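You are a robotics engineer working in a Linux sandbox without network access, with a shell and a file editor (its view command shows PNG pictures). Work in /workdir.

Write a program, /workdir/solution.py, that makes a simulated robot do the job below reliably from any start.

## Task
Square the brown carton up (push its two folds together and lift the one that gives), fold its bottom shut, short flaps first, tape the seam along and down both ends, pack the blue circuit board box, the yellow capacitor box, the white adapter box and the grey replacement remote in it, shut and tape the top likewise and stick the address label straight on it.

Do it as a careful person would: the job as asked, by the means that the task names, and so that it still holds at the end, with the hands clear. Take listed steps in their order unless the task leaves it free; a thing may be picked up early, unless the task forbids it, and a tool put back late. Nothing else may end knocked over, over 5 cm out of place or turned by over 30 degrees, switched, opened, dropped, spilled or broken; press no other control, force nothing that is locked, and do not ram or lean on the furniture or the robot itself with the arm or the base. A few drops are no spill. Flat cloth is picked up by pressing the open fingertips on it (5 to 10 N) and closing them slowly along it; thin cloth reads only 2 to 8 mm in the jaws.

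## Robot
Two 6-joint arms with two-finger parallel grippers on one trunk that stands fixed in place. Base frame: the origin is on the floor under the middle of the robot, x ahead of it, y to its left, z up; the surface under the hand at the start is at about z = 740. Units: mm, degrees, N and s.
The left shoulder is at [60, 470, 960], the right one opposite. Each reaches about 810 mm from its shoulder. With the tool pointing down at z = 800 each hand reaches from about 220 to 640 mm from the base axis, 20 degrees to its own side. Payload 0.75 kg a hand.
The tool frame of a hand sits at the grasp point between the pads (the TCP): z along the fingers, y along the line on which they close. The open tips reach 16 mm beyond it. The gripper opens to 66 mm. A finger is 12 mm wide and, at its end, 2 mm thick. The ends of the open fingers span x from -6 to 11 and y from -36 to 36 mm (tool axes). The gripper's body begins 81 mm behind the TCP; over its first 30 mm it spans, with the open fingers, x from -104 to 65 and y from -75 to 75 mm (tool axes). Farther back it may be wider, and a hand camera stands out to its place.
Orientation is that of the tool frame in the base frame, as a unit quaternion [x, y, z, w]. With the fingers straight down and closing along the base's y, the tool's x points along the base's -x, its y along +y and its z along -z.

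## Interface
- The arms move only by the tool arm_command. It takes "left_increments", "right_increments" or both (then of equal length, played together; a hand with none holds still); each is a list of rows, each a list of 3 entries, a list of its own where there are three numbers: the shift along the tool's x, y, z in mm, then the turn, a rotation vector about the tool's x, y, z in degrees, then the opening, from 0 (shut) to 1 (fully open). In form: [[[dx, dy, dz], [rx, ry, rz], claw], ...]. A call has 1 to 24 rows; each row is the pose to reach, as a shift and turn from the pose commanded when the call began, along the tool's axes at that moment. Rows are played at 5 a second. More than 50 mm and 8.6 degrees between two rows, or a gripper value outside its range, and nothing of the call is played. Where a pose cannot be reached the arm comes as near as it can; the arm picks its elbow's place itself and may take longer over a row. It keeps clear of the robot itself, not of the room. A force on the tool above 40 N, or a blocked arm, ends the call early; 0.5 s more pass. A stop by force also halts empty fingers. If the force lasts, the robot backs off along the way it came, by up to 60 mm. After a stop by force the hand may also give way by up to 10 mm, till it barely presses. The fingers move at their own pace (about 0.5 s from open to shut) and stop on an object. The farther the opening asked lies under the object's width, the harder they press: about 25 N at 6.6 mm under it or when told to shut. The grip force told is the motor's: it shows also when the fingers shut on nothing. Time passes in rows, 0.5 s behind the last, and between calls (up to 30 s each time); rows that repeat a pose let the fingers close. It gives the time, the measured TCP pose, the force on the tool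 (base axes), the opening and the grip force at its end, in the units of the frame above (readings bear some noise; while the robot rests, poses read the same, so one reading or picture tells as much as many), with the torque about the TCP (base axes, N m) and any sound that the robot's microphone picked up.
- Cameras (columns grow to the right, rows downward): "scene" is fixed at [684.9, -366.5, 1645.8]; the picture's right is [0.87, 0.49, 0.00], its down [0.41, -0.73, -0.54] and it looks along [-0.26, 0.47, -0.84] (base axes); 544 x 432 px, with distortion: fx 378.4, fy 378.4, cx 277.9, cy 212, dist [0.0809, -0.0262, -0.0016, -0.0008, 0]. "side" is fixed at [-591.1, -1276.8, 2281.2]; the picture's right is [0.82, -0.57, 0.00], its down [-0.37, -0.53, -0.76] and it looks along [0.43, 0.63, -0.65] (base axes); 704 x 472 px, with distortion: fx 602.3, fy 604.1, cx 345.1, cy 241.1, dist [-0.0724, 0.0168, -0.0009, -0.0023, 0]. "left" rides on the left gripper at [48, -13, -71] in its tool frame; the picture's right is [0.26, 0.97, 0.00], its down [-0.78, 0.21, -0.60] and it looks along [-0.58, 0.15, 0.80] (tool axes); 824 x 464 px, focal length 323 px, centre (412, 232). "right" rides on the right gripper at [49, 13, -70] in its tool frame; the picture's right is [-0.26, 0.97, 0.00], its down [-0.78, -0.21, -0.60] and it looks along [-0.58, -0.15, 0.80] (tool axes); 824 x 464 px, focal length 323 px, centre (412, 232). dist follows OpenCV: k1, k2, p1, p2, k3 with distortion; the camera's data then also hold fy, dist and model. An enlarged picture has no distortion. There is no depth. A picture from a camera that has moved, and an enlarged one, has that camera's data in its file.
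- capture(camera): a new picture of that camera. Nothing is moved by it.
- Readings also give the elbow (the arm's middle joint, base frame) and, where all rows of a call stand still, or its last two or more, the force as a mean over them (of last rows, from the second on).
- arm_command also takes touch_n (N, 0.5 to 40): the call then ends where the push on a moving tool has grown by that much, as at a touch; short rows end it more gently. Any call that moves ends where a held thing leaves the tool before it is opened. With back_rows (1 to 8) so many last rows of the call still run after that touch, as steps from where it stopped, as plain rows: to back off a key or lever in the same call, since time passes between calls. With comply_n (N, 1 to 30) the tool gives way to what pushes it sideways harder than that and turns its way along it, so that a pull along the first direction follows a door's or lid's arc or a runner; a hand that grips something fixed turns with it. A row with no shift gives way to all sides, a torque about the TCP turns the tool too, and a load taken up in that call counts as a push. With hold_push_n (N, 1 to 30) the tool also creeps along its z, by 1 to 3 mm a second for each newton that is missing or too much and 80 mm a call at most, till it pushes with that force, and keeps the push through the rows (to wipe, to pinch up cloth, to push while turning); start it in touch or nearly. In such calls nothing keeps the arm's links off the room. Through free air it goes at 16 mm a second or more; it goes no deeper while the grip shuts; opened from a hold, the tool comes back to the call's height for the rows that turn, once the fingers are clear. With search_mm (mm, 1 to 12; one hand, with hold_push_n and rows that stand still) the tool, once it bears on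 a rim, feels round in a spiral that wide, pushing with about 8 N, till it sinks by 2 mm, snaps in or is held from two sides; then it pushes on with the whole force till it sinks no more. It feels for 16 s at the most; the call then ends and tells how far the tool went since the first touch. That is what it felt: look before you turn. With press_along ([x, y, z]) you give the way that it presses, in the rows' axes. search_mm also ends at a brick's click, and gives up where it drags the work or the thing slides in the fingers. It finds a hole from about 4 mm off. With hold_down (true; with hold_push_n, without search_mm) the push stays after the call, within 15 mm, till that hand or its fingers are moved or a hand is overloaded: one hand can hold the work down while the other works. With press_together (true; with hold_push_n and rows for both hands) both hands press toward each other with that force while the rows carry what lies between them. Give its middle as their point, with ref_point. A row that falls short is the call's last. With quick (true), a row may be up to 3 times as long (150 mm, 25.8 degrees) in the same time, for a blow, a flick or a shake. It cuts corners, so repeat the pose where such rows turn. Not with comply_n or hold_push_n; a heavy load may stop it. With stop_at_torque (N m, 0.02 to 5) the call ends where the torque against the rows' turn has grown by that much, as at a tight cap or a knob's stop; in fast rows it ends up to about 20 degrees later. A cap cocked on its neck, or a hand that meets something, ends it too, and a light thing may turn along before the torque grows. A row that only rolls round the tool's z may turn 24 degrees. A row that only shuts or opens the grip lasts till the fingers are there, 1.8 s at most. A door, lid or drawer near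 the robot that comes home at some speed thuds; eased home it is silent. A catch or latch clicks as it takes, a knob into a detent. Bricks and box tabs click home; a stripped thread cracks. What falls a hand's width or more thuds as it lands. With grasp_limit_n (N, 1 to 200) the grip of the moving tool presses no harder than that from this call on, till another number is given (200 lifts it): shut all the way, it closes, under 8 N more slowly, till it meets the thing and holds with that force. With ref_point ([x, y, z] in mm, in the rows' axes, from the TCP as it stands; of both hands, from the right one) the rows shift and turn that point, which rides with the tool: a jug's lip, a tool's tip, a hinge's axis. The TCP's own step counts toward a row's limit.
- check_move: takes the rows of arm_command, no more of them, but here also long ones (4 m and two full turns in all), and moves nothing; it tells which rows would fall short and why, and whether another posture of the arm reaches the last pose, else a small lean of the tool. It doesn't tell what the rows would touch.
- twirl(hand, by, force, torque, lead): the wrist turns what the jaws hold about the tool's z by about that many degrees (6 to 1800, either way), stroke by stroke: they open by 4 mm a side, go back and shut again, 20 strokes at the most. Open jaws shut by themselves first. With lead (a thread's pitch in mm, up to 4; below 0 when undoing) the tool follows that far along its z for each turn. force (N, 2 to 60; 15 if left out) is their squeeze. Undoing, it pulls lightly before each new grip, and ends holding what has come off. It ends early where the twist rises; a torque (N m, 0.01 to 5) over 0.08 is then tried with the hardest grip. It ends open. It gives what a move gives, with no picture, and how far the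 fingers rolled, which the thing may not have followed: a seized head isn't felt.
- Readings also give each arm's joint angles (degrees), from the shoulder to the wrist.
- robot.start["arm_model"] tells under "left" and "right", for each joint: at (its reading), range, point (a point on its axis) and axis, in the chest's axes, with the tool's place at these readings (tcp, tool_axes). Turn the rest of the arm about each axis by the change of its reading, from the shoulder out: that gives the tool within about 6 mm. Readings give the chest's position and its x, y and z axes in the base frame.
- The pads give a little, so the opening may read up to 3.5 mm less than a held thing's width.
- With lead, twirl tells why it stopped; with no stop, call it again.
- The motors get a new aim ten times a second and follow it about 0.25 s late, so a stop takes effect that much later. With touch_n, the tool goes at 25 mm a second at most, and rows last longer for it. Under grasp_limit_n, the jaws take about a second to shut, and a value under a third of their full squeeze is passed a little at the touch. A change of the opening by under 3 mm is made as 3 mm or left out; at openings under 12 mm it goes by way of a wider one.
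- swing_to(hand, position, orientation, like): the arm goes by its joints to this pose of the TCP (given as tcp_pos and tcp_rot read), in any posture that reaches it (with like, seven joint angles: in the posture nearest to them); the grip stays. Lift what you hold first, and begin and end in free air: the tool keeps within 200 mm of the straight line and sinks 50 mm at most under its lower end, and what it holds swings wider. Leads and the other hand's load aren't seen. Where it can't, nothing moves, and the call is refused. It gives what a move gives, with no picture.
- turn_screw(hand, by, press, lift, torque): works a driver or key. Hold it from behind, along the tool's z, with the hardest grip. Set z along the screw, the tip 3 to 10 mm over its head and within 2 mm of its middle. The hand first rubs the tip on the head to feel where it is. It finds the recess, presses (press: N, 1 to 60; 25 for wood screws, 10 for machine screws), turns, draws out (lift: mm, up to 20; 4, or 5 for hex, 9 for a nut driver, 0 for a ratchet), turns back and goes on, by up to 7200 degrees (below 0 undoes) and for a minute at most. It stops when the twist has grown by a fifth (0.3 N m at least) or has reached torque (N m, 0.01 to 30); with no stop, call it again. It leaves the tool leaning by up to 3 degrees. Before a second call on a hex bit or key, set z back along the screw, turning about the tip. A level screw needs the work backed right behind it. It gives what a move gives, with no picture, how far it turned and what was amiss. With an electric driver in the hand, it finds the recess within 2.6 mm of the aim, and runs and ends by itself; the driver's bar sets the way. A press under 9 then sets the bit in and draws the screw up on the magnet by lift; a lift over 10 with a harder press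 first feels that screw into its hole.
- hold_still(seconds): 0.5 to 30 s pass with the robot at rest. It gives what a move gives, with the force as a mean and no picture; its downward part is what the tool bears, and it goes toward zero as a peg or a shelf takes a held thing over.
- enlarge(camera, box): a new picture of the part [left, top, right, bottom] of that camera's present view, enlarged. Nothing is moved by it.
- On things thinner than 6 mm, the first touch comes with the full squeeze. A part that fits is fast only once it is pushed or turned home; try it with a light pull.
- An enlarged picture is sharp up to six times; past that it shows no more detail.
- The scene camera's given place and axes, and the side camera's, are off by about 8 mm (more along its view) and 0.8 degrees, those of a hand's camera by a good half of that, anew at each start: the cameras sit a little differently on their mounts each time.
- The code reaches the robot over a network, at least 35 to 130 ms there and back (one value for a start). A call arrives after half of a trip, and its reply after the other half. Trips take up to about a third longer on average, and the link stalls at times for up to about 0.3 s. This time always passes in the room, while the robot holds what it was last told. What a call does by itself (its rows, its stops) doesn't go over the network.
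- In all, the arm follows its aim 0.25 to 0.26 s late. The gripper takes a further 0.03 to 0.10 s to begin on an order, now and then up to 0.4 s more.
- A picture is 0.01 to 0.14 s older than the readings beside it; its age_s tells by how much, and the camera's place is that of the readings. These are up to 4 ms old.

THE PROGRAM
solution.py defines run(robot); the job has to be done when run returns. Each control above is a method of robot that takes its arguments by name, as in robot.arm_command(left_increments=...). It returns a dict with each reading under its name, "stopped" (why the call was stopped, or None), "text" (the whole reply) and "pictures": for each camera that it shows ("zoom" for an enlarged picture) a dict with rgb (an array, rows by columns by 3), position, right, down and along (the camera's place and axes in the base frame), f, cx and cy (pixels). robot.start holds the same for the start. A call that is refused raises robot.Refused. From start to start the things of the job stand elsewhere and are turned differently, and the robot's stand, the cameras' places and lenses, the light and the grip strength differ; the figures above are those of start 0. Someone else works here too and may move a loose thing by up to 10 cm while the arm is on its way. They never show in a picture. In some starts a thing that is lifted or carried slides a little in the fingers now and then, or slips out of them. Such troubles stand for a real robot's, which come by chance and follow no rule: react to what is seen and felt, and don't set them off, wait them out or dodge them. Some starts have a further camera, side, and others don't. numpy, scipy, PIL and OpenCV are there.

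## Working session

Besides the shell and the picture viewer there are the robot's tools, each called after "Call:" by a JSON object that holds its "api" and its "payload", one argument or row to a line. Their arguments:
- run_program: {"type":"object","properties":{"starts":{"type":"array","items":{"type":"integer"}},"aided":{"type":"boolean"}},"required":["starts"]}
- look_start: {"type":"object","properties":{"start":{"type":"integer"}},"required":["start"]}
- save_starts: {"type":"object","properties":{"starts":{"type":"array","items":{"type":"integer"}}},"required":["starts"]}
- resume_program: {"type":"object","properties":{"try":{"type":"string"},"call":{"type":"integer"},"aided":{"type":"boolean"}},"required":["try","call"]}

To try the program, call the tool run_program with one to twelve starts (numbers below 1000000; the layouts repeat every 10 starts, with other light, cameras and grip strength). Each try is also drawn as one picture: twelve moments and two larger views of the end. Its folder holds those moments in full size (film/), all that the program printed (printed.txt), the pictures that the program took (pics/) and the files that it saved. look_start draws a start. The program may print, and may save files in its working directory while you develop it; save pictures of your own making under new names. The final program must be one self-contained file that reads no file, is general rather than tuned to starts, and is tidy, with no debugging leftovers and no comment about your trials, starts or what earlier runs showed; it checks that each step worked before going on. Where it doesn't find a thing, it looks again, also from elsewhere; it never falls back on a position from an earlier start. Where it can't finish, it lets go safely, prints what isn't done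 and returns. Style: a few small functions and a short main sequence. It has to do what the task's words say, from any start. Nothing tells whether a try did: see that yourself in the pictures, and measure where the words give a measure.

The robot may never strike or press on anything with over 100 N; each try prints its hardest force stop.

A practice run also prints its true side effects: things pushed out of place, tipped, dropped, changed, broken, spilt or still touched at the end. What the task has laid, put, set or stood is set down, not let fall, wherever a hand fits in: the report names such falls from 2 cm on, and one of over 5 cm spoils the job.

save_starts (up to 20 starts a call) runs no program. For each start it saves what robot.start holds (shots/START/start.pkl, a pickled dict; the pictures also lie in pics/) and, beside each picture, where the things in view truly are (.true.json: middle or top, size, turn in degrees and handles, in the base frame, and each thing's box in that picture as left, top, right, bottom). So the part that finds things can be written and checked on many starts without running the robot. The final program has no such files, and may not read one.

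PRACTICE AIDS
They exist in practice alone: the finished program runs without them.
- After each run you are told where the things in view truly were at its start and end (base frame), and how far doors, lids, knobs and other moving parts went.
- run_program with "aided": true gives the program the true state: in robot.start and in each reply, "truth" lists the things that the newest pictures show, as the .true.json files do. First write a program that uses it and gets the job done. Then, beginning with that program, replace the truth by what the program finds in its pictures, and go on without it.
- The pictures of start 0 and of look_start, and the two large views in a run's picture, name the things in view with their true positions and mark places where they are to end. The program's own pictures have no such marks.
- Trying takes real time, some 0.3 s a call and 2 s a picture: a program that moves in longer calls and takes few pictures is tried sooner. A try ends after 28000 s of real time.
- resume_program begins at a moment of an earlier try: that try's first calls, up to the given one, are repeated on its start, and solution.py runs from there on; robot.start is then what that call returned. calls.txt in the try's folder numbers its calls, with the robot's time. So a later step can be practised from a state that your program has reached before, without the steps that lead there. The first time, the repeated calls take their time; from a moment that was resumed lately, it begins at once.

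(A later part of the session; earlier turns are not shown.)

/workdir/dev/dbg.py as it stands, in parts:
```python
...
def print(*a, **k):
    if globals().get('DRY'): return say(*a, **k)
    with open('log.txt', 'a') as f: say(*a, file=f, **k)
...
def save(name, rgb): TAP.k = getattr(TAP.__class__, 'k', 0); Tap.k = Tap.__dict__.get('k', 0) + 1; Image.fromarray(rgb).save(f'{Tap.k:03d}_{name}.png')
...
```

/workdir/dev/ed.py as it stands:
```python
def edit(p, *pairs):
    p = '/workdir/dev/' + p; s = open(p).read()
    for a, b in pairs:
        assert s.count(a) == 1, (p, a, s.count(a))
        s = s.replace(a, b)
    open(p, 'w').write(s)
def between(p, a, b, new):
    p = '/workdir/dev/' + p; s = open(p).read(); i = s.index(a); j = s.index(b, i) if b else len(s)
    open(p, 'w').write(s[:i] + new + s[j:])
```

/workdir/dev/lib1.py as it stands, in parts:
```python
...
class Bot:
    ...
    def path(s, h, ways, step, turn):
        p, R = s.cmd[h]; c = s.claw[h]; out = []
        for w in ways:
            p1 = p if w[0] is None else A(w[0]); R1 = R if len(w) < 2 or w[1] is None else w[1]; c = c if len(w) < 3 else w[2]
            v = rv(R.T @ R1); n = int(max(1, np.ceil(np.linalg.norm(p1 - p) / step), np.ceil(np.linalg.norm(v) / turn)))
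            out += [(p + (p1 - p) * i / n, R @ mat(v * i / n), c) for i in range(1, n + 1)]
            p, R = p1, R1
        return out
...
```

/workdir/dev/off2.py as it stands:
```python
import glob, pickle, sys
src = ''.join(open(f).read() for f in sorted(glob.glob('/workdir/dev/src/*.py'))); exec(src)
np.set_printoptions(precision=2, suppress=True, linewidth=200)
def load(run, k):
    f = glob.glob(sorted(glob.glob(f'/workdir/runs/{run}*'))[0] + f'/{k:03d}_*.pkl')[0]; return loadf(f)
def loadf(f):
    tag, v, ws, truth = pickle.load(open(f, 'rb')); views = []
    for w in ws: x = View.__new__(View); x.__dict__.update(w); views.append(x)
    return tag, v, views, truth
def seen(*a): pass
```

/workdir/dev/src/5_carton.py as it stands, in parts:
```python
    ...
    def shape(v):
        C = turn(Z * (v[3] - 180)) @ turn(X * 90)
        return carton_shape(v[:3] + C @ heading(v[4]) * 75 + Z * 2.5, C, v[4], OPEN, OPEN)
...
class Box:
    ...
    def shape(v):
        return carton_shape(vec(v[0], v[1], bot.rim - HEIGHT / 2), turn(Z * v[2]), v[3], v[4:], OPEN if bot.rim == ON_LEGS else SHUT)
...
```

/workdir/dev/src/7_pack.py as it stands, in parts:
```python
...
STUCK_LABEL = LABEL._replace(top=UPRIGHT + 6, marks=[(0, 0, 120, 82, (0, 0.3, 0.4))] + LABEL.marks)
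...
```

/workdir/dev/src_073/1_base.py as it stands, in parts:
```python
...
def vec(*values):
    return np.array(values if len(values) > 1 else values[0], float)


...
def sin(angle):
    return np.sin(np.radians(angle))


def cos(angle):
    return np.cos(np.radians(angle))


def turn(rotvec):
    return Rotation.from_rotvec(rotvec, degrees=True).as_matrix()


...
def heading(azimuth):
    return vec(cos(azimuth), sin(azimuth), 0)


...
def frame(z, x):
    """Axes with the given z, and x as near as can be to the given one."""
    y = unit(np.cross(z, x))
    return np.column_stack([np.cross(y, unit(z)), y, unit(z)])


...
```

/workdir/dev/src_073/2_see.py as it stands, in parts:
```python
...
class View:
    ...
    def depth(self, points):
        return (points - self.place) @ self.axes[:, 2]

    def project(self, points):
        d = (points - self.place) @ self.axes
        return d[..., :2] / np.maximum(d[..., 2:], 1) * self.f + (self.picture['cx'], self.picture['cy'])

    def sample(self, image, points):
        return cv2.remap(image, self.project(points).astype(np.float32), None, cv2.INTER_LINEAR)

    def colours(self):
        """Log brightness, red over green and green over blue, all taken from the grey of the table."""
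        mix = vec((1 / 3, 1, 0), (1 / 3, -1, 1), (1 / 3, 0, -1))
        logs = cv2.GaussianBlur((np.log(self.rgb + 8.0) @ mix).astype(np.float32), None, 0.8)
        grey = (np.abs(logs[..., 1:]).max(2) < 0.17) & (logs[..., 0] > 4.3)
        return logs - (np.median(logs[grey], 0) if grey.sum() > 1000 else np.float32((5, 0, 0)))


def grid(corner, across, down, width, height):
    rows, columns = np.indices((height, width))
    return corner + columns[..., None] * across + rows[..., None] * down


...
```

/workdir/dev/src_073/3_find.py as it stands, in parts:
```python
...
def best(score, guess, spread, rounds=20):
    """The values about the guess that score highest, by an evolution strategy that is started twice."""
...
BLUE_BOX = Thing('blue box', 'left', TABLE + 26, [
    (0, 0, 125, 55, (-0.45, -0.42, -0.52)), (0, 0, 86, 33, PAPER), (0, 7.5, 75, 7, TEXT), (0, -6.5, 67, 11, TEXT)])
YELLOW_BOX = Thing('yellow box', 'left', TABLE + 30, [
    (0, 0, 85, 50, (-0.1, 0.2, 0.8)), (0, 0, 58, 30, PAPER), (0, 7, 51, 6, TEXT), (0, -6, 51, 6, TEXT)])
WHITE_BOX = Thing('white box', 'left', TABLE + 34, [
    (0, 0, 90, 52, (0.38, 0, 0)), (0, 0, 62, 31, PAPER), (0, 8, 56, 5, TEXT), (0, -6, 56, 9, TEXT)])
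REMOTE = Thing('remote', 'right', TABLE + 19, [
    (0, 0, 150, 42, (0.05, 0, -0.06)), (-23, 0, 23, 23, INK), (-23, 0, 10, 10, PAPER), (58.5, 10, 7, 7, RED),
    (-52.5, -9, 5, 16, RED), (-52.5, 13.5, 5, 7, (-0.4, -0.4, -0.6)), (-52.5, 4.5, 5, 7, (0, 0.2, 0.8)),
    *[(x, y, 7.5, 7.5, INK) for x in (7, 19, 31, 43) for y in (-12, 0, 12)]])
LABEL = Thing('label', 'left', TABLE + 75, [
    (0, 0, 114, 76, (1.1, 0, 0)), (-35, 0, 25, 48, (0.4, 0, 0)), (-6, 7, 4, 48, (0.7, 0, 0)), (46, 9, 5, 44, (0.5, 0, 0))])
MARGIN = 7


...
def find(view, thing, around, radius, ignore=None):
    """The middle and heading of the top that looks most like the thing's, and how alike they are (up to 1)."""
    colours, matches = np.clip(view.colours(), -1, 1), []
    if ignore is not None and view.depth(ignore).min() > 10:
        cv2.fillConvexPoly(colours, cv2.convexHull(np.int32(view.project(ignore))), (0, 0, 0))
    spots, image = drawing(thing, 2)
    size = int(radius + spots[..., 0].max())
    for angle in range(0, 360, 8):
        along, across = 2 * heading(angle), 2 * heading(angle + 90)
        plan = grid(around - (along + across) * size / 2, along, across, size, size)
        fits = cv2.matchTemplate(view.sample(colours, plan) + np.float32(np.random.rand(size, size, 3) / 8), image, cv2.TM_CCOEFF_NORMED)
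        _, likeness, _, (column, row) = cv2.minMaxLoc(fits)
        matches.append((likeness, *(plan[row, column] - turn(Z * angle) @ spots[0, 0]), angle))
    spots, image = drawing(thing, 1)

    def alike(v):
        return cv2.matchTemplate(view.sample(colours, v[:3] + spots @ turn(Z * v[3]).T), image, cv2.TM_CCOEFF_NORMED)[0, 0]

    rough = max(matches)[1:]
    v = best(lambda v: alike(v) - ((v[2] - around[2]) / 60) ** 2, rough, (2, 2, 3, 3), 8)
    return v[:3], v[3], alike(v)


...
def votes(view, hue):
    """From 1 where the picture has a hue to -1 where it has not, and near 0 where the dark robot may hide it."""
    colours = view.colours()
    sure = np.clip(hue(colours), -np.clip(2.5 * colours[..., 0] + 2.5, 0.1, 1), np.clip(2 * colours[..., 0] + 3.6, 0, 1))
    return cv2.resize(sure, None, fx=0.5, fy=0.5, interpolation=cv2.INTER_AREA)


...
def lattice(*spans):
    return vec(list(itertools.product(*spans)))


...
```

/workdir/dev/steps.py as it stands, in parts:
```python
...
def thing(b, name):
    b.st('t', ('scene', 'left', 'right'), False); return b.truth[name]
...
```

```bash
cd /workdir/dev; nproc; cat > t14.py <<'EOF'
exec(open('/workdir/dev/off2.py').read())
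import os, multiprocessing as mp
cv2.setNumThreads(1)
K = {t.name: t for t in (BLUE_BOX, YELLOW_BOX, WHITE_BOX, REMOTE)}
def hp(im, s, share):
    im = im.copy(); im[..., 0] -= share * cv2.GaussianBlur(im[..., 0], None, s); return im
def drawing2(thing, pixel, S, share):
    half = vec(thing.marks[0][2:4]) / 2 + MARGIN
    y, x = np.mgrid[-half[1]:half[1]:0.5, -half[0]:half[0]:0.5]
    image = np.zeros((*x.shape, 3))
    for u, v, length, width, colour in thing.marks:
        image[(abs(x - u) < length / 2) & (abs(y - v) < width / 2)] = colour
    image = cv2.GaussianBlur(image, None, 2)
    if share: image[..., 0] -= share * cv2.GaussianBlur(image[..., 0], None, 2 * S, borderType=cv2.BORDER_REPLICATE)
    layers = [cv2.resize(layer, None, fx=0.5 / pixel, fy=0.5 / pixel, interpolation=cv2.INTER_AREA) for layer in (np.dstack([x, y, 0 * x]), image)]
    return layers[0], layers[1].astype(np.float32)
def find2(view, thing, around, radius, ignore, S, share):
    raw = view.colours(); colours, matches = np.clip(raw, -1, 1), []
    if share:
        s = S * view.f / view.depth(around); lit = np.float32(raw[..., 0] > -1.25)
        blur = lambda a: cv2.resize(cv2.GaussianBlur(cv2.resize(a, None, fx=.25, fy=.25, interpolation=cv2.INTER_AREA), None, s / 4), a.shape[::-1])
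        colours[..., 0] = np.clip(raw[..., 0] - share * blur(raw[..., 0] * lit) / (blur(lit) + 1e-3), -1, 1) * (lit if MASK and thing is not REMOTE else 1)
    if ignore is not None and view.depth(ignore).min() > 10:
        cv2.fillConvexPoly(colours, cv2.convexHull(np.int32(view.project(ignore))), (0, 0, 0))
    spots, image = drawing2(thing, 2, S, share)
    size = int(radius + spots[..., 0].max())
    for angle in range(0, 360, 8):
        along, across = 2 * heading(angle), 2 * heading(angle + 90)
        plan = grid(around - (along + across) * size / 2, along, across, size, size)
        fits = cv2.matchTemplate(view.sample(colours, plan) + np.float32(np.random.rand(size, size, 3) / 8), image, cv2.TM_CCOEFF_NORMED)
        _, likeness, _, (column, row) = cv2.minMaxLoc(fits)
        matches.append((likeness, *(plan[row, column] - turn(Z * angle) @ spots[0, 0]), angle))
    spots, image = drawing2(thing, 1, S, share)
    def alike(v):
        return cv2.matchTemplate(view.sample(colours, v[:3] + spots @ turn(Z * v[3]).T), image, cv2.TM_CCOEFF_NORMED)[0, 0]
    v = best(lambda v: alike(v) - ((v[2] - around[2]) / 60) ** 2, max(matches)[1:], (2, 2, 3, 3), 8)
    return v[:3], v[3], alike(v)
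def one(f):
    tag, v, views, truth = loadf(f); name, r = tag.split('_r')
    if not views: return []
    t = [t for n, t in truth.items() if name.split()[0] in n]; th = K[name]
    lab = [loadf(g)[1] for g in sorted(glob.glob(os.path.dirname(f) + '/*label_r60.pkl'))]
    if not lab or not t or t[0].get('tilt', 0) > 45: return []
    lab = lab[0]; ax = frame(Z, heading(lab[3]) * np.sign(cos(lab[3]))); c = vec(*t[0]['centre'][:2], th.top)
    if norm(views[0].place[:2] - c[:2]) > 330 or abs(t[0]['centre'][2] - th.top + 14) > 8: return []
    ign = vec(lab[0], lab[1], 817) + np.vstack([lattice((-62, 0), (-43, 43), [0]), lattice((-33, 85), (-58, 58), [0])]) @ ax.T
    h = views[0].place[2] - th.top - 72
    if r == '110' and norm(views[0].place[:2] - c[:2]) > 125: return []
    p, a, q = find2(views[0], th, c + (10, 10, 0), int(r), ign if name != 'remote' else None, S, SHARE)
    good = norm(c[:2] - p[:2]) < 18 and abs(sin(a - t[0]['yaw'])) < 0.15
    return [('r200' if r == '200' else 'h150' if h > 110 else 'h70' if h > 52 else 'h35', good, q, f[14:])]
fs = sorted(f for f in glob.glob(f'/workdir/runs/07[2-5]*/*{sys.argv[1]}*_r[12][01]0.pkl'))
by = {}
for f in fs: by.setdefault(os.path.dirname(f), []).append(f)
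fs = sum([v[:9 if '075' in k else 3] for k, v in by.items()], [])
if __name__ == '__main__':
  for S, SHARE, MASK in eval(sys.argv[2]):
    with mp.Pool(2) as p: R = sum(p.map(one, fs), [])
    for k in ('r200', 'h150', 'h70', 'h35'):
        a, b = ([r[2] for r in R if r[:2] == (k, g)] for g in (True, False))
        print((S, SHARE, MASK), k, len(a), np.percentile(a, (0, 10, 50, 100)) if a else '', 'FALSE', np.round(sorted(b), 2))
EOF
time python3 t14.py white "[(0,0,0),(12,1,0),(12,1,1),(7,1,1),(20,1,1)]"
```

```text
2
(0, 0, 0) r200 40 [0.47 0.5  0.78 0.89] FALSE [0.45 0.49 0.5  0.5  0.5  0.5  0.52 0.65 0.66 0.66 0.67]
(0, 0, 0) h150 27 [0.63 0.64 0.69 0.77] FALSE [0.41 0.42 0.42 0.44]
(0, 0, 0) h70 23 [0.5  0.58 0.62 0.71] FALSE [0.37 0.37 0.39]
(0, 0, 0) h35 4 [0.46 0.47 0.52 0.57] FALSE [0.41 0.42 0.46 0.48 0.48]
(12, 1, 0) r200 35 [0.45 0.49 0.78 0.87] FALSE [0.36 0.38 0.38 0.38 0.39 0.39 0.4  0.43 0.43 0.43 0.43 0.45 0.59 0.59 0.59 0.59]
(12, 1, 0) h150 27 [0.69 0.71 0.75 0.78] FALSE [0.29 0.42 0.42 0.43]
(12, 1, 0) h70 23 [0.57 0.64 0.68 0.72] FALSE [0.38 0.39 0.39]
(12, 1, 0) h35 8 [0.49 0.53 0.61 0.65] FALSE [0.31]
(12, 1, 1) r200 40 [0.44 0.52 0.79 0.87] FALSE [0.38 0.38 0.39 0.39 0.4  0.43 0.47 0.58 0.58 0.59 0.59]
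(12, 1, 1) h150 27 [0.72 0.74 0.78 0.8 ] FALSE [0.39 0.39 0.4  0.4 ]
(12, 1, 1) h70 23 [0.57 0.65 0.7  0.74] FALSE [0.36 0.38 0.39]
(12, 1, 1) h35 8 [0.47 0.52 0.61 0.66] FALSE [0.47]
(7, 1, 1) r200 45 [0.36 0.48 0.72 0.83] FALSE [0.38 0.39 0.5  0.5  0.51 0.51]
(7, 1, 1) h150 27 [0.66 0.71 0.74 0.75] FALSE [0.36 0.36 0.39 0.41]
(7, 1, 1) h70 23 [0.6  0.62 0.67 0.71] FALSE [0.37 0.37 0.38]
(7, 1, 1) h35 8 [0.53 0.54 0.6  0.62] FALSE [0.46]
(20, 1, 1) r200 38 [0.41 0.52 0.78 0.87] FALSE [0.38 0.41 0.41 0.41 0.41 0.41 0.42 0.43 0.48 0.62 0.62 0.63 0.63]
(20, 1, 1) h150 27 [0.69 0.72 0.77 0.81] FALSE [0.33 0.4  0.41 0.41]
(20, 1, 1) h70 23 [0.52 0.61 0.69 0.74] FALSE [0.4 0.4 0.4]
(20, 1, 1) h35 8 [0.41 0.51 0.59 0.67] FALSE [0.41]
real	8m34.924s
user	16m31.325s
sys	0m1.920s
```

```bash
cd /workdir/dev; sed -i 's|07\[2-5\]\*/\*{sys.argv\[1\]}\*_r\[12\]\[01\]0.pkl|075*/*{sys.argv[1]}*_r110.pkl|; s/v\[:9 if/v[:6 if/' t14.py; for n in blue yellow remote; do echo $n; timeout 180 python3 t14.py $n "[(0,0,0),(8,1,0)]" | grep -v r200; done;  echo white; timeout 180 python3 t14.py white "[(8,1,0), (8,1,1)]" | grep -v r200
```

```text
blue
(0, 0, 0) h150 11 [0.71 0.72 0.74 0.79] FALSE []
(0, 0, 0) h70 11 [0.67 0.68 0.71 0.75] FALSE []
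(0, 0, 0) h35 12 [0.48 0.52 0.57 0.64] FALSE []
(8, 1, 0) h150 11 [0.77 0.77 0.84 0.88] FALSE []
(8, 1, 0) h70 11 [0.68 0.75 0.79 0.83] FALSE []
(8, 1, 0) h35 12 [0.57 0.62 0.67 0.74] FALSE []
yellow
(0, 0, 0) h150 10 [0.73 0.74 0.77 0.82] FALSE []
(0, 0, 0) h70 10 [0.76 0.76 0.78 0.83] FALSE []
(0, 0, 0) h35 10 [0.72 0.73 0.77 0.81] FALSE []
(8, 1, 0) h150 10 [0.78 0.82 0.88 0.9 ] FALSE []
(8, 1, 0) h70 10 [0.79 0.85 0.88 0.91] FALSE []
(8, 1, 0) h35 10 [0.81 0.85 0.88 0.9 ] FALSE []
remote
(0, 0, 0) h150 9 [0.69 0.7  0.78 0.82] FALSE []
(0, 0, 0) h70 9 [0.61 0.62 0.67 0.77] FALSE []
(0, 0, 0) h35 8 [0.52 0.53 0.56 0.65] FALSE [0.38]
(8, 1, 0) h150 9 [0.81 0.81 0.85 0.87] FALSE []
(8, 1, 0) h70 9 [0.78 0.78 0.82 0.83] FALSE []
(8, 1, 0) h35 9 [0.67 0.68 0.7  0.79] FALSE []
white
(8, 1, 0) h150 16 [0.67 0.69 0.72 0.75] FALSE [0.3 0.4 0.4]
(8, 1, 0) h70 10 [0.59 0.6  0.65 0.68] FALSE [0.35 0.37]
(8, 1, 0) h35 9 [0.53 0.54 0.61 0.62] FALSE [0.3]
(8, 1, 1) h150 16 [0.71 0.72 0.75 0.77] FALSE [0.38 0.39 0.41]
(8, 1, 1) h70 10 [0.6  0.61 0.67 0.68] FALSE [0.37 0.38]
(8, 1, 1) h35 9 [0.53 0.53 0.6  0.63] FALSE [0.47]
```

```bash
cd /workdir/dev; python3 - <<'EOF'
from ed import *
edit('src/3_find.py', ("""    layers = [cv2.resize(layer, None, fx=0.5 / pixel, fy=0.5 / pixel, interpolation=cv2.INTER_AREA)
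              for layer in (np.dstack([x, y, 0 * x]), cv2.GaussianBlur(image, None, 2))]
    return layers[0], layers[1].astype(np.float32)
""", """    image = cv2.GaussianBlur(image, None, 2)
    image[..., 0] -= cv2.GaussianBlur(image[..., 0], None, 2 * SHADOW, borderType=cv2.BORDER_REPLICATE)
    layers = [cv2.resize(layer, None, fx=0.5 / pixel, fy=0.5 / pixel, interpolation=cv2.INTER_AREA)
              for layer in (np.dstack([x, y, 0 * x]), image)]
    return layers[0], layers[1].astype(np.float32)


def unshaded(view, place):
    \"\"\"The view's colours without the soft changes of light that shadows make about a place.\"\"\"
    def blurred(image):
        small = cv2.resize(image, None, fx=0.25, fy=0.25, interpolation=cv2.INTER_AREA)
        return cv2.resize(cv2.GaussianBlur(small, None, SHADOW * view.f / view.depth(place) / 4), image.shape[::-1])
    colours = view.colours()
    lit = np.float32(colours[..., 0] > -1.25)
    colours[..., 0] -= blurred(colours[..., 0] * lit) / (blurred(lit) + 0.001)
    return np.clip(colours, -1, 1)
"""), ("MARGIN = 7\n", "MARGIN, SHADOW = 7, 8    # the table that is drawn round a top, and the softness of shadows\n"),
("colours, matches = np.clip(view.colours(), -1, 1), []", "colours, matches = unshaded(view, around), []"))
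EOF
cat > t15.py <<'EOF'
exec(open('/workdir/dev/off2.py').read())
import os, multiprocessing as mp
cv2.setNumThreads(1)
def one(f):
    tag, v, views, truth = loadf(f); name, r = tag.split('_r')
    t = truth.get('address label')
    if not t: return None
    c = vec(t['centre']); th = LABEL if c[2] < 830 else STUCK_LABEL
    if th is LABEL and c[1] < 400: return None
    old = [l for l in open(os.path.dirname(f) + '/log.txt') if l.startswith(f"{int(os.path.basename(f)[:3])} ")][0]
    p, a, q = find(views[0], th, vec(*(c[:2] + 8), th.top), int(r))
    return f"{f[14:26]} r{r} {'stuck' if th is not LABEL else ''} q{q:.2f} old {re.search(r' q(.*?) ', old)[1]} d{(p - v[:3]).round(1)} z{p[2]:.1f} da{(a - t['yaw'] - 90 + 90) % 180 - 90:.1f} old{(v[3] - t['yaw']) % 180 - 90:.1f}"
fs = sorted(glob.glob('/workdir/runs/075*/*label_r*.pkl'))
with mp.Pool(2) as p:
    for r in p.map(one, fs):
        if r: print(r)
EOF
time python3 t15.py | sort -k2,3 | cut -c1-100
```

```text
075_start32/ r200  q0.72 old 0.56 d[ 11.9 -20.8   6.5] z819.3 da-0.6 old89.1
075_start32/ r200  q0.72 old 0.60 d[151.6  84.6   9.1] z818.9 da-0.6 old6.5
075_start35/ r200  q0.73 old 0.91 d[ 0.6 -0.1 -0. ] z818.1 da0.5 old0.6
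075_start35/ r200  q0.73 old 0.91 d[-0.1 -0.3  0.6] z818.9 da0.5 old0.6
075_start32/ r200  q0.74 old 0.94 d[0.5 0.  0.1] z820.0 da-0.7 old-0.6
075_start37/ r200  q0.76 old 0.91 d[ 1.   0.2 -0.4] z820.2 da-0.0 old-0.2
075_start28/ r200  q0.77 old 0.90 d[ 0.1 -0.   0.2] z819.0 da0.2 old0.3
075_start28/ r200  q0.77 old 0.90 d[ 0.6  0.1 -0.1] z819.2 da0.2 old0.2
075_start33/ r200  q0.77 old 0.90 d[ 0.5  0.  -0.1] z820.2 da0.5 old0.4
075_start33/ r200  q0.77 old 0.90 d[ 0.9  0.3 -0.4] z820.1 da0.3 old0.4
075_start34/ r200  q0.77 old 0.91 d[ 0.5  0.1 -0.1] z817.9 da-0.9 old-0.8
075_start21/ r200  q0.78 old 0.91 d[ 0.1 -0.2  0.2] z820.4 da-0.8 old-0.9
075_start21/ r200  q0.78 old 0.91 d[-0.4 -0.2  0.5] z820.6 da-0.8 old-0.7
075_start34/ r200  q0.78 old 0.91 d[0.  0.  0.2] z817.8 da-0.7 old-0.7
075_start26/ r200  q0.79 old 0.91 d[0.2 0.1 0.1] z818.9 da0.8 old0.9
075_start26/ r200  q0.79 old 0.92 d[ 0.5  0.1 -0.1] z818.7 da0.9 old1.0
075_start31/ r200  q0.81 old 0.93 d[ 0.  -0.1  0.1] z818.7 da-0.5 old-0.4
075_start31/ r200  q0.81 old 0.94 d[ 1.9  0.3 -1.1] z817.9 da-0.5 old-0.5
075_start32/ r60  q0.66 old 0.90 d[ 0.2  0.2 -0.1] z819.6 da-0.7 old-0.6
075_start32/ r60  q0.68 old 0.90 d[ 0.8  0.4 -0.9] z819.8 da-0.8 old-0.6
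075_start32/ r60  q0.71 old 0.60 d[145.2 112.4   7.2] z819.9 da-0.5 old-6.5
075_start35/ r60  q0.77 old 0.91 d[ 0.3  0.3 -0.4] z817.4 da0.6 old0.8
075_start35/ r60  q0.77 old 0.91 d[ 0.4  0.3 -0.5] z817.6 da0.6 old0.7
075_start33/ r60  q0.78 old 0.89 d[ 0.4  0.2 -0.7] z819.0 da0.4 old0.4
075_start33/ r60  q0.78 old 0.89 d[ 0.5  0.2 -0.8] z819.0 da0.4 old0.4
075_start34/ r60  q0.78 old 0.87 d[ 0.2  0.1 -0.4] z817.0 da-0.7 old-0.8
075_start34/ r60  q0.79 old 0.88 d[ 0.1  0.2 -0.3] z817.3 da-0.8 old-0.9
075_start37/ r60  q0.80 old 0.90 d[ 0.2  0.2 -0.6] z819.6 da0.1 old-0.1
075_start26/ r60  q0.81 old 0.91 d[ 0.3  0.3 -0.4] z818.0 da0.9 old1.0
075_start31/ r60  q0.81 old 0.90 d[ 0.5  0.3 -0.9] z819.6 da-0.3 old-0.2
075_start31/ r60  q0.81 old 0.90 d[ 0.5  0.3 -0.9] z819.8 da-0.4 old-0.2
075_start26/ r60  q0.82 old 0.91 d[ 0.2  0.3 -0.4] z818.1 da1.0 old1.0
075_start28/ r60  q0.83 old 0.90 d[ 0.2  0.2 -0.5] z818.3 da0.4 old0.3
075_start21/ r60  q0.84 old 0.90 d[ 0.2  0.3 -0.4] z820.5 da-0.7 old-0.5
075_start21/ r60  q0.84 old 0.91 d[ 0.3  0.3 -0.5] z820.4 da-0.7 old-0.6
075_start28/ r60  q0.84 old 0.90 d[ 0.   0.2 -0.4] z818.6 da0.4 old0.4
075_start21/ r60 stuck q0.57 old 0.73 d[-0.1  0.2  0.2] z849.9 da0.2 old0.3
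075_start26/ r60 stuck q0.55 old 0.72 d[ 0.1  0.3 -0.3] z848.9 da0.8 old0.8
075_start28/ r60 stuck q0.57 old 0.73 d[-0.3  0.3  0.3] z850.4 da0.5 old0.5
075_start31/ r60 stuck q0.58 old 0.70 d[ 0.2 -0.1 -0.5] z849.9 da-0.2 old-0.2
075_start32/ r60 stuck q0.59 old 0.72 d[ 0.3 -0.  -0.5] z849.3 da0.1 old-0.0
075_start33/ r60 stuck q0.57 old 0.73 d[-0.1  0.2  0.1] z849.6 da0.0 old0.0
075_start34/ r60 stuck q0.54 old 0.69 d[-0.2  0.3  0.2] z849.6 da-0.5 old-0.3
075_start35/ r60 stuck q0.56 old 0.74 d[-0.1  0.3  0.1] z849.7 da0.9 old0.9
real	0m51.263s
user	1m33.119s
sys	0m0.189s
```

```bash
cd /workdir/dev; cat > t16.py <<'EOF'
exec(open('/workdir/dev/off2.py').read())
from PIL import Image
tag, v, views, truth = load(sys.argv[1], int(sys.argv[2])); ims = []
for w in views:
    logs = np.log(w.rgb + 8.0) @ vec((1 / 3, 1, 0), (1 / 3, -1, 1), (1 / 3, 0, -1)); grey = (np.abs(logs[..., 1:]).max(2) < 0.17) & (logs[..., 0] > 4.3)
    print(grey.mean().round(3), (logs - w.colours()).mean((0, 1)), np.percentile(logs[logs[..., 0] > 4.3], (5, 20, 50), axis=0).T.round(2).tolist())
    m = np.uint8(votes(w, warmth) * 127 + 128); ims.append(cv2.resize(m, (m.shape[1] * 330 // m.shape[0], 330)))
Image.fromarray(np.hstack(ims)).save('/tmp/m.png')
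EOF
python3 t16.py 075_start39 20
```

```text
0.538 [ 4.83 -0.01  0.02] [[4.41, 4.54, 4.87], [-0.04, -0.03, 0.01], [-0.04, 0.0, 0.02]]
0.014 [ 5.06 -0.01 -0.03] [[4.37, 4.79, 4.95], [0.18, 0.2, 0.22], [0.07, 0.13, 0.16]]
0.487 [4.91 0.04 0.05] [[4.38, 4.49, 4.86], [0.0, 0.01, 0.05], [0.0, 0.02, 0.05]]
```

View /tmp/m.png

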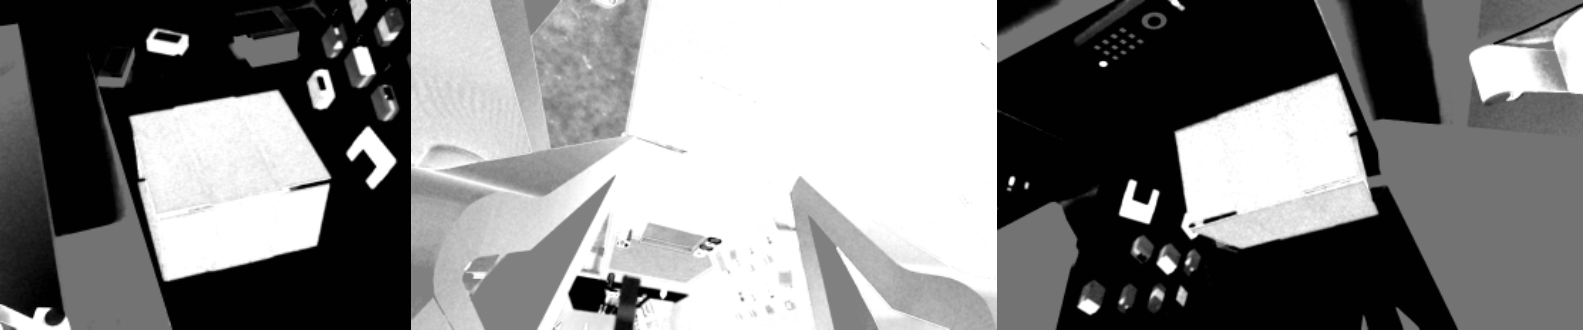

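```bash
cd /workdir/dev; ls ../runs/075_start39/pics | head -8; cat > t17.py <<'EOF'
exec(open('/workdir/dev/off2.py').read())
from PIL import Image
mix = vec((1 / 3, 1, 0), (1 / 3, -1, 1), (1 / 3, 0, -1))
def cast(rgbs):
    logs = np.vstack([np.log(r[::4, ::4].reshape(-1, 3) + 8.0) @ mix for r in rgbs]); return np.median(logs[logs[:, 0] > 4.3], 0)
for d in sorted(glob.glob('/workdir/runs/07[1-5]*')):
    if d[14:17] == '074': continue
    out = []
    for n, k in (('zoom', 8), ('left', 11), ('right', 11)):
        fs = sorted(glob.glob(f'{d}/pics/*_{n}.png'))[:k]
        out.append(cast([np.array(Image.open(f).convert('RGB')) for f in fs]))
    ly = sorted(glob.glob(d + '/*_lying.pkl')); W = loadf(ly[0])[2] if ly else []
    off = [((np.log(w.rgb + 8.0) @ mix) - w.colours()).mean((0, 1))[1:] for w in W]
    print(d[14:], *[o.round(2) for o in out], '|', *[(a - b[1:]).round(2) for a, b in zip(off, out)])
EOF
python3 t17.py
```

```text
000_left.json
000_left.png
000_right.json
000_right.png
000_scene.json
000_scene.png
000_side.json
000_side.png
071_start10 [4.86 0.03 0.05] [5.   0.07 0.05] [4.97 0.05 0.05] | [-0.02  0.01] [-0.02  0.03] [-0.01  0.02]
071_start11 [4.95 0.04 0.09] [4.73 0.06 0.06] [5.05 0.03 0.05] | [-0.  0.] [-0.02  0.02] [-0.01  0.02]
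071_start12 [4.74 0.08 0.07] [5.   0.08 0.04] [5.13 0.07 0.  ] | [-0.02  0.01] [-0.01  0.01] [-0.01  0.02]
071_start13 [5.   0.01 0.  ] [ 4.94  0.06 -0.01] [ 5.13  0.05 -0.02] | [-0.01 -0.  ] [-0.01  0.01] [-0.02  0.01]
071_start14 [4.92 0.03 0.07] [5.08 0.07 0.05] [5.08 0.04 0.04] | [-0.03  0.  ] [-0.01  0.01] [-0.01  0.02]
071_start15 [4.88 0.05 0.08] [5.06 0.03 0.03] [5.04 0.06 0.06] | [-0.04 -0.  ] [-0.02  0.02] [-0.01  0.01]
071_start16 [4.9  0.06 0.08] [5.07 0.08 0.07] [5.09 0.07 0.06] | [-0.01  0.  ] [-0.03  0.02] [-0.01  0.01]
071_start17 [4.92 0.04 0.08] [5.08 0.08 0.06] [5.05 0.05 0.05] | [-0.03 -0.02] [-0.02  0.02] [-0.01  0.01]
071_start18 [4.9  0.01 0.06] [5.01 0.02 0.03] [5.06 0.04 0.03] | [-0.01 -0.01] [-0.02  0.02] [-0.01  0.02]
071_start19 [4.87 0.03 0.06] [5.04 0.05 0.05] [5.08 0.06 0.06] | [-0.02 -0.01] [-0.02  0.02] [-0.01  0.02]
072_start20 [4.97 0.05 0.05] [5.12 0.08 0.03] [5.11 0.08 0.06] | [-0.03  0.01] [-0.01  0.02] [-0.01  0.02]
072_start21 [4.86 0.01 0.08] [5.04 0.07 0.07] [4.58 0.07 0.08] |
072_start22 [4.85 0.03 0.11] [5.07 0.09 0.09] [4.97 0.06 0.06] | [-0.02  0.01] [-0.01  0.01] [-0.01  0.02]
072_start23 [4.83 0.05 0.08] [4.99 0.07 0.04] [5.   0.09 0.09] | [-0.03  0.02] [-0.01  0.02] [-0.02  0.01]
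072_start24 [5.05 0.07 0.09] [5.14 0.12 0.09] [5.09 0.07 0.06] | [-0.02  0.01] [-0.01  0.01] [-0.01  0.03]
072_start25 [4.85 0.07 0.09] [4.87 0.09 0.08] [4.89 0.05 0.04] | [-0.02  0.01] [-0.02  0.01] [-0.01  0.01]
072_start26 [4.9  0.08 0.11] [5.12 0.06 0.04] [5.07 0.08 0.07] | [-0.    0.01] [-0.03  0.02] [-0.01  0.01]
072_start27 [ 4.85 -0.02  0.03] [5.04 0.05 0.05] [5.03 0.01 0.02] | [-0.03  0.01] [-0.02  0.01] [-0.01  0.01]
072_start28 [4.78 0.07 0.12] [4.94 0.08 0.08] [5.05 0.1  0.08] | [-0.01 -0.  ] [-0.01  0.02] [-0.01  0.02]
072_start29 [4.81 0.04 0.06] [5.09 0.05 0.04] [5.02 0.03 0.04] | [-0.03  0.01] [-0.02  0.02] [-0.01  0.01]
073_start21 [4.7  0.02 0.1 ] [5.04 0.07 0.07] [4.58 0.07 0.08] | [-0.03 -0.01] [-0.01  0.01] [-0.03  0.02]
073_start23 [4.82 0.05 0.1 ] [4.99 0.07 0.04] [5.   0.09 0.09] | [-0.03 -0.  ] [-0.01  0.01] [-0.02  0.01]
073_start26 [4.86 0.07 0.1 ] [5.12 0.06 0.04] [5.07 0.08 0.07] | [0.01 0.02] [-0.03  0.02] [-0.01  0.01]
073_start28 [4.78 0.08 0.12] [4.94 0.08 0.08] [5.05 0.1  0.08] | [-0.02  0.  ] [-0.01  0.02] [-0.01  0.02]
073_start30 [4.89 0.01 0.03] [5.07 0.06 0.  ] [4.99 0.12 0.05] | [-0.04 -0.01] [-0.02  0.03] [-0.02  0.01]
073_start31 [4.93 0.01 0.01] [5.08 0.07 0.01] [ 5.08  0.03 -0.02] | [-0.01  0.  ] [-0.01  0.02] [-0.01  0.02]
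073_start32 [ 4.85 -0.02  0.01] [ 4.94  0.02 -0.01] [ 5.05  0.   -0.03] | [ 0. -0.] [-0.    0.01] [-0.02  0.02]
073_start34 [4.79 0.1  0.08] [5.03 0.09 0.07] [5.06 0.05 0.04] | [-0.03  0.02] [-0.01  0.01] [-0.01  0.03]
073_start35 [4.82 0.04 0.08] [4.9  0.04 0.05] [5.04 0.04 0.03] | [ 0. -0.] [-0.01  0.02] [-0.01  0.01]
073_start37 [4.84 0.07 0.04] [5.06 0.07 0.02] [5.03 0.05 0.01] | [-0.02  0.03] [-0.02  0.02] [-0.01  0.02]
075_start21 [4.86 0.01 0.08] [5.04 0.07 0.07] [4.58 0.07 0.08] | [-0.01  0.  ] [-0.01  0.01] [-0.03  0.02]
075_start26 [4.86 0.09 0.12] [5.12 0.06 0.04] [5.07 0.08 0.07] | [-0.  0.] [-0.03  0.02] [-0.01  0.01]
075_start28 [4.75 0.08 0.1 ] [4.94 0.08 0.08] [5.05 0.1  0.08] | [-0.02  0.01] [-0.01  0.02] [-0.01  0.02]
075_start31 [4.89 0.02 0.02] [5.08 0.07 0.01] [ 5.08  0.03 -0.02] | [-0.02  0.  ] [-0.01  0.02] [-0.01  0.02]
075_start32 [ 4.86 -0.02  0.01] [ 4.94  0.02 -0.01] [ 5.05  0.   -0.03] | [-0. -0.] [-0.    0.01] [-0.02  0.02]
075_start33 [ 4.71 -0.01  0.07] [4.93 0.02 0.05] [4.98 0.04 0.05] | [-0. -0.] [-0.02  0.01] [-0.02  0.01]
075_start34 [4.85 0.07 0.1 ] [5.03 0.09 0.07] [5.06 0.05 0.04] | [ 0. -0.] [-0.01  0.01] [-0.01  0.03]
075_start35 [4.83 0.04 0.07] [4.9  0.04 0.05] [5.04 0.04 0.03] | [0.   0.01] [-0.01  0.02] [-0.01  0.01]
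075_start37 [4.87 0.04 0.04] [5.06 0.07 0.02] [5.03 0.05 0.01] | [0.01 0.03] [-0.02  0.02] [-0.01  0.02]
075_start39 [4.88 0.   0.02] [5.11 0.24 0.13] [5.07 0.05 0.04] | [-0.03  0.  ] [-0.25 -0.16] [-0.01  0.01]
```

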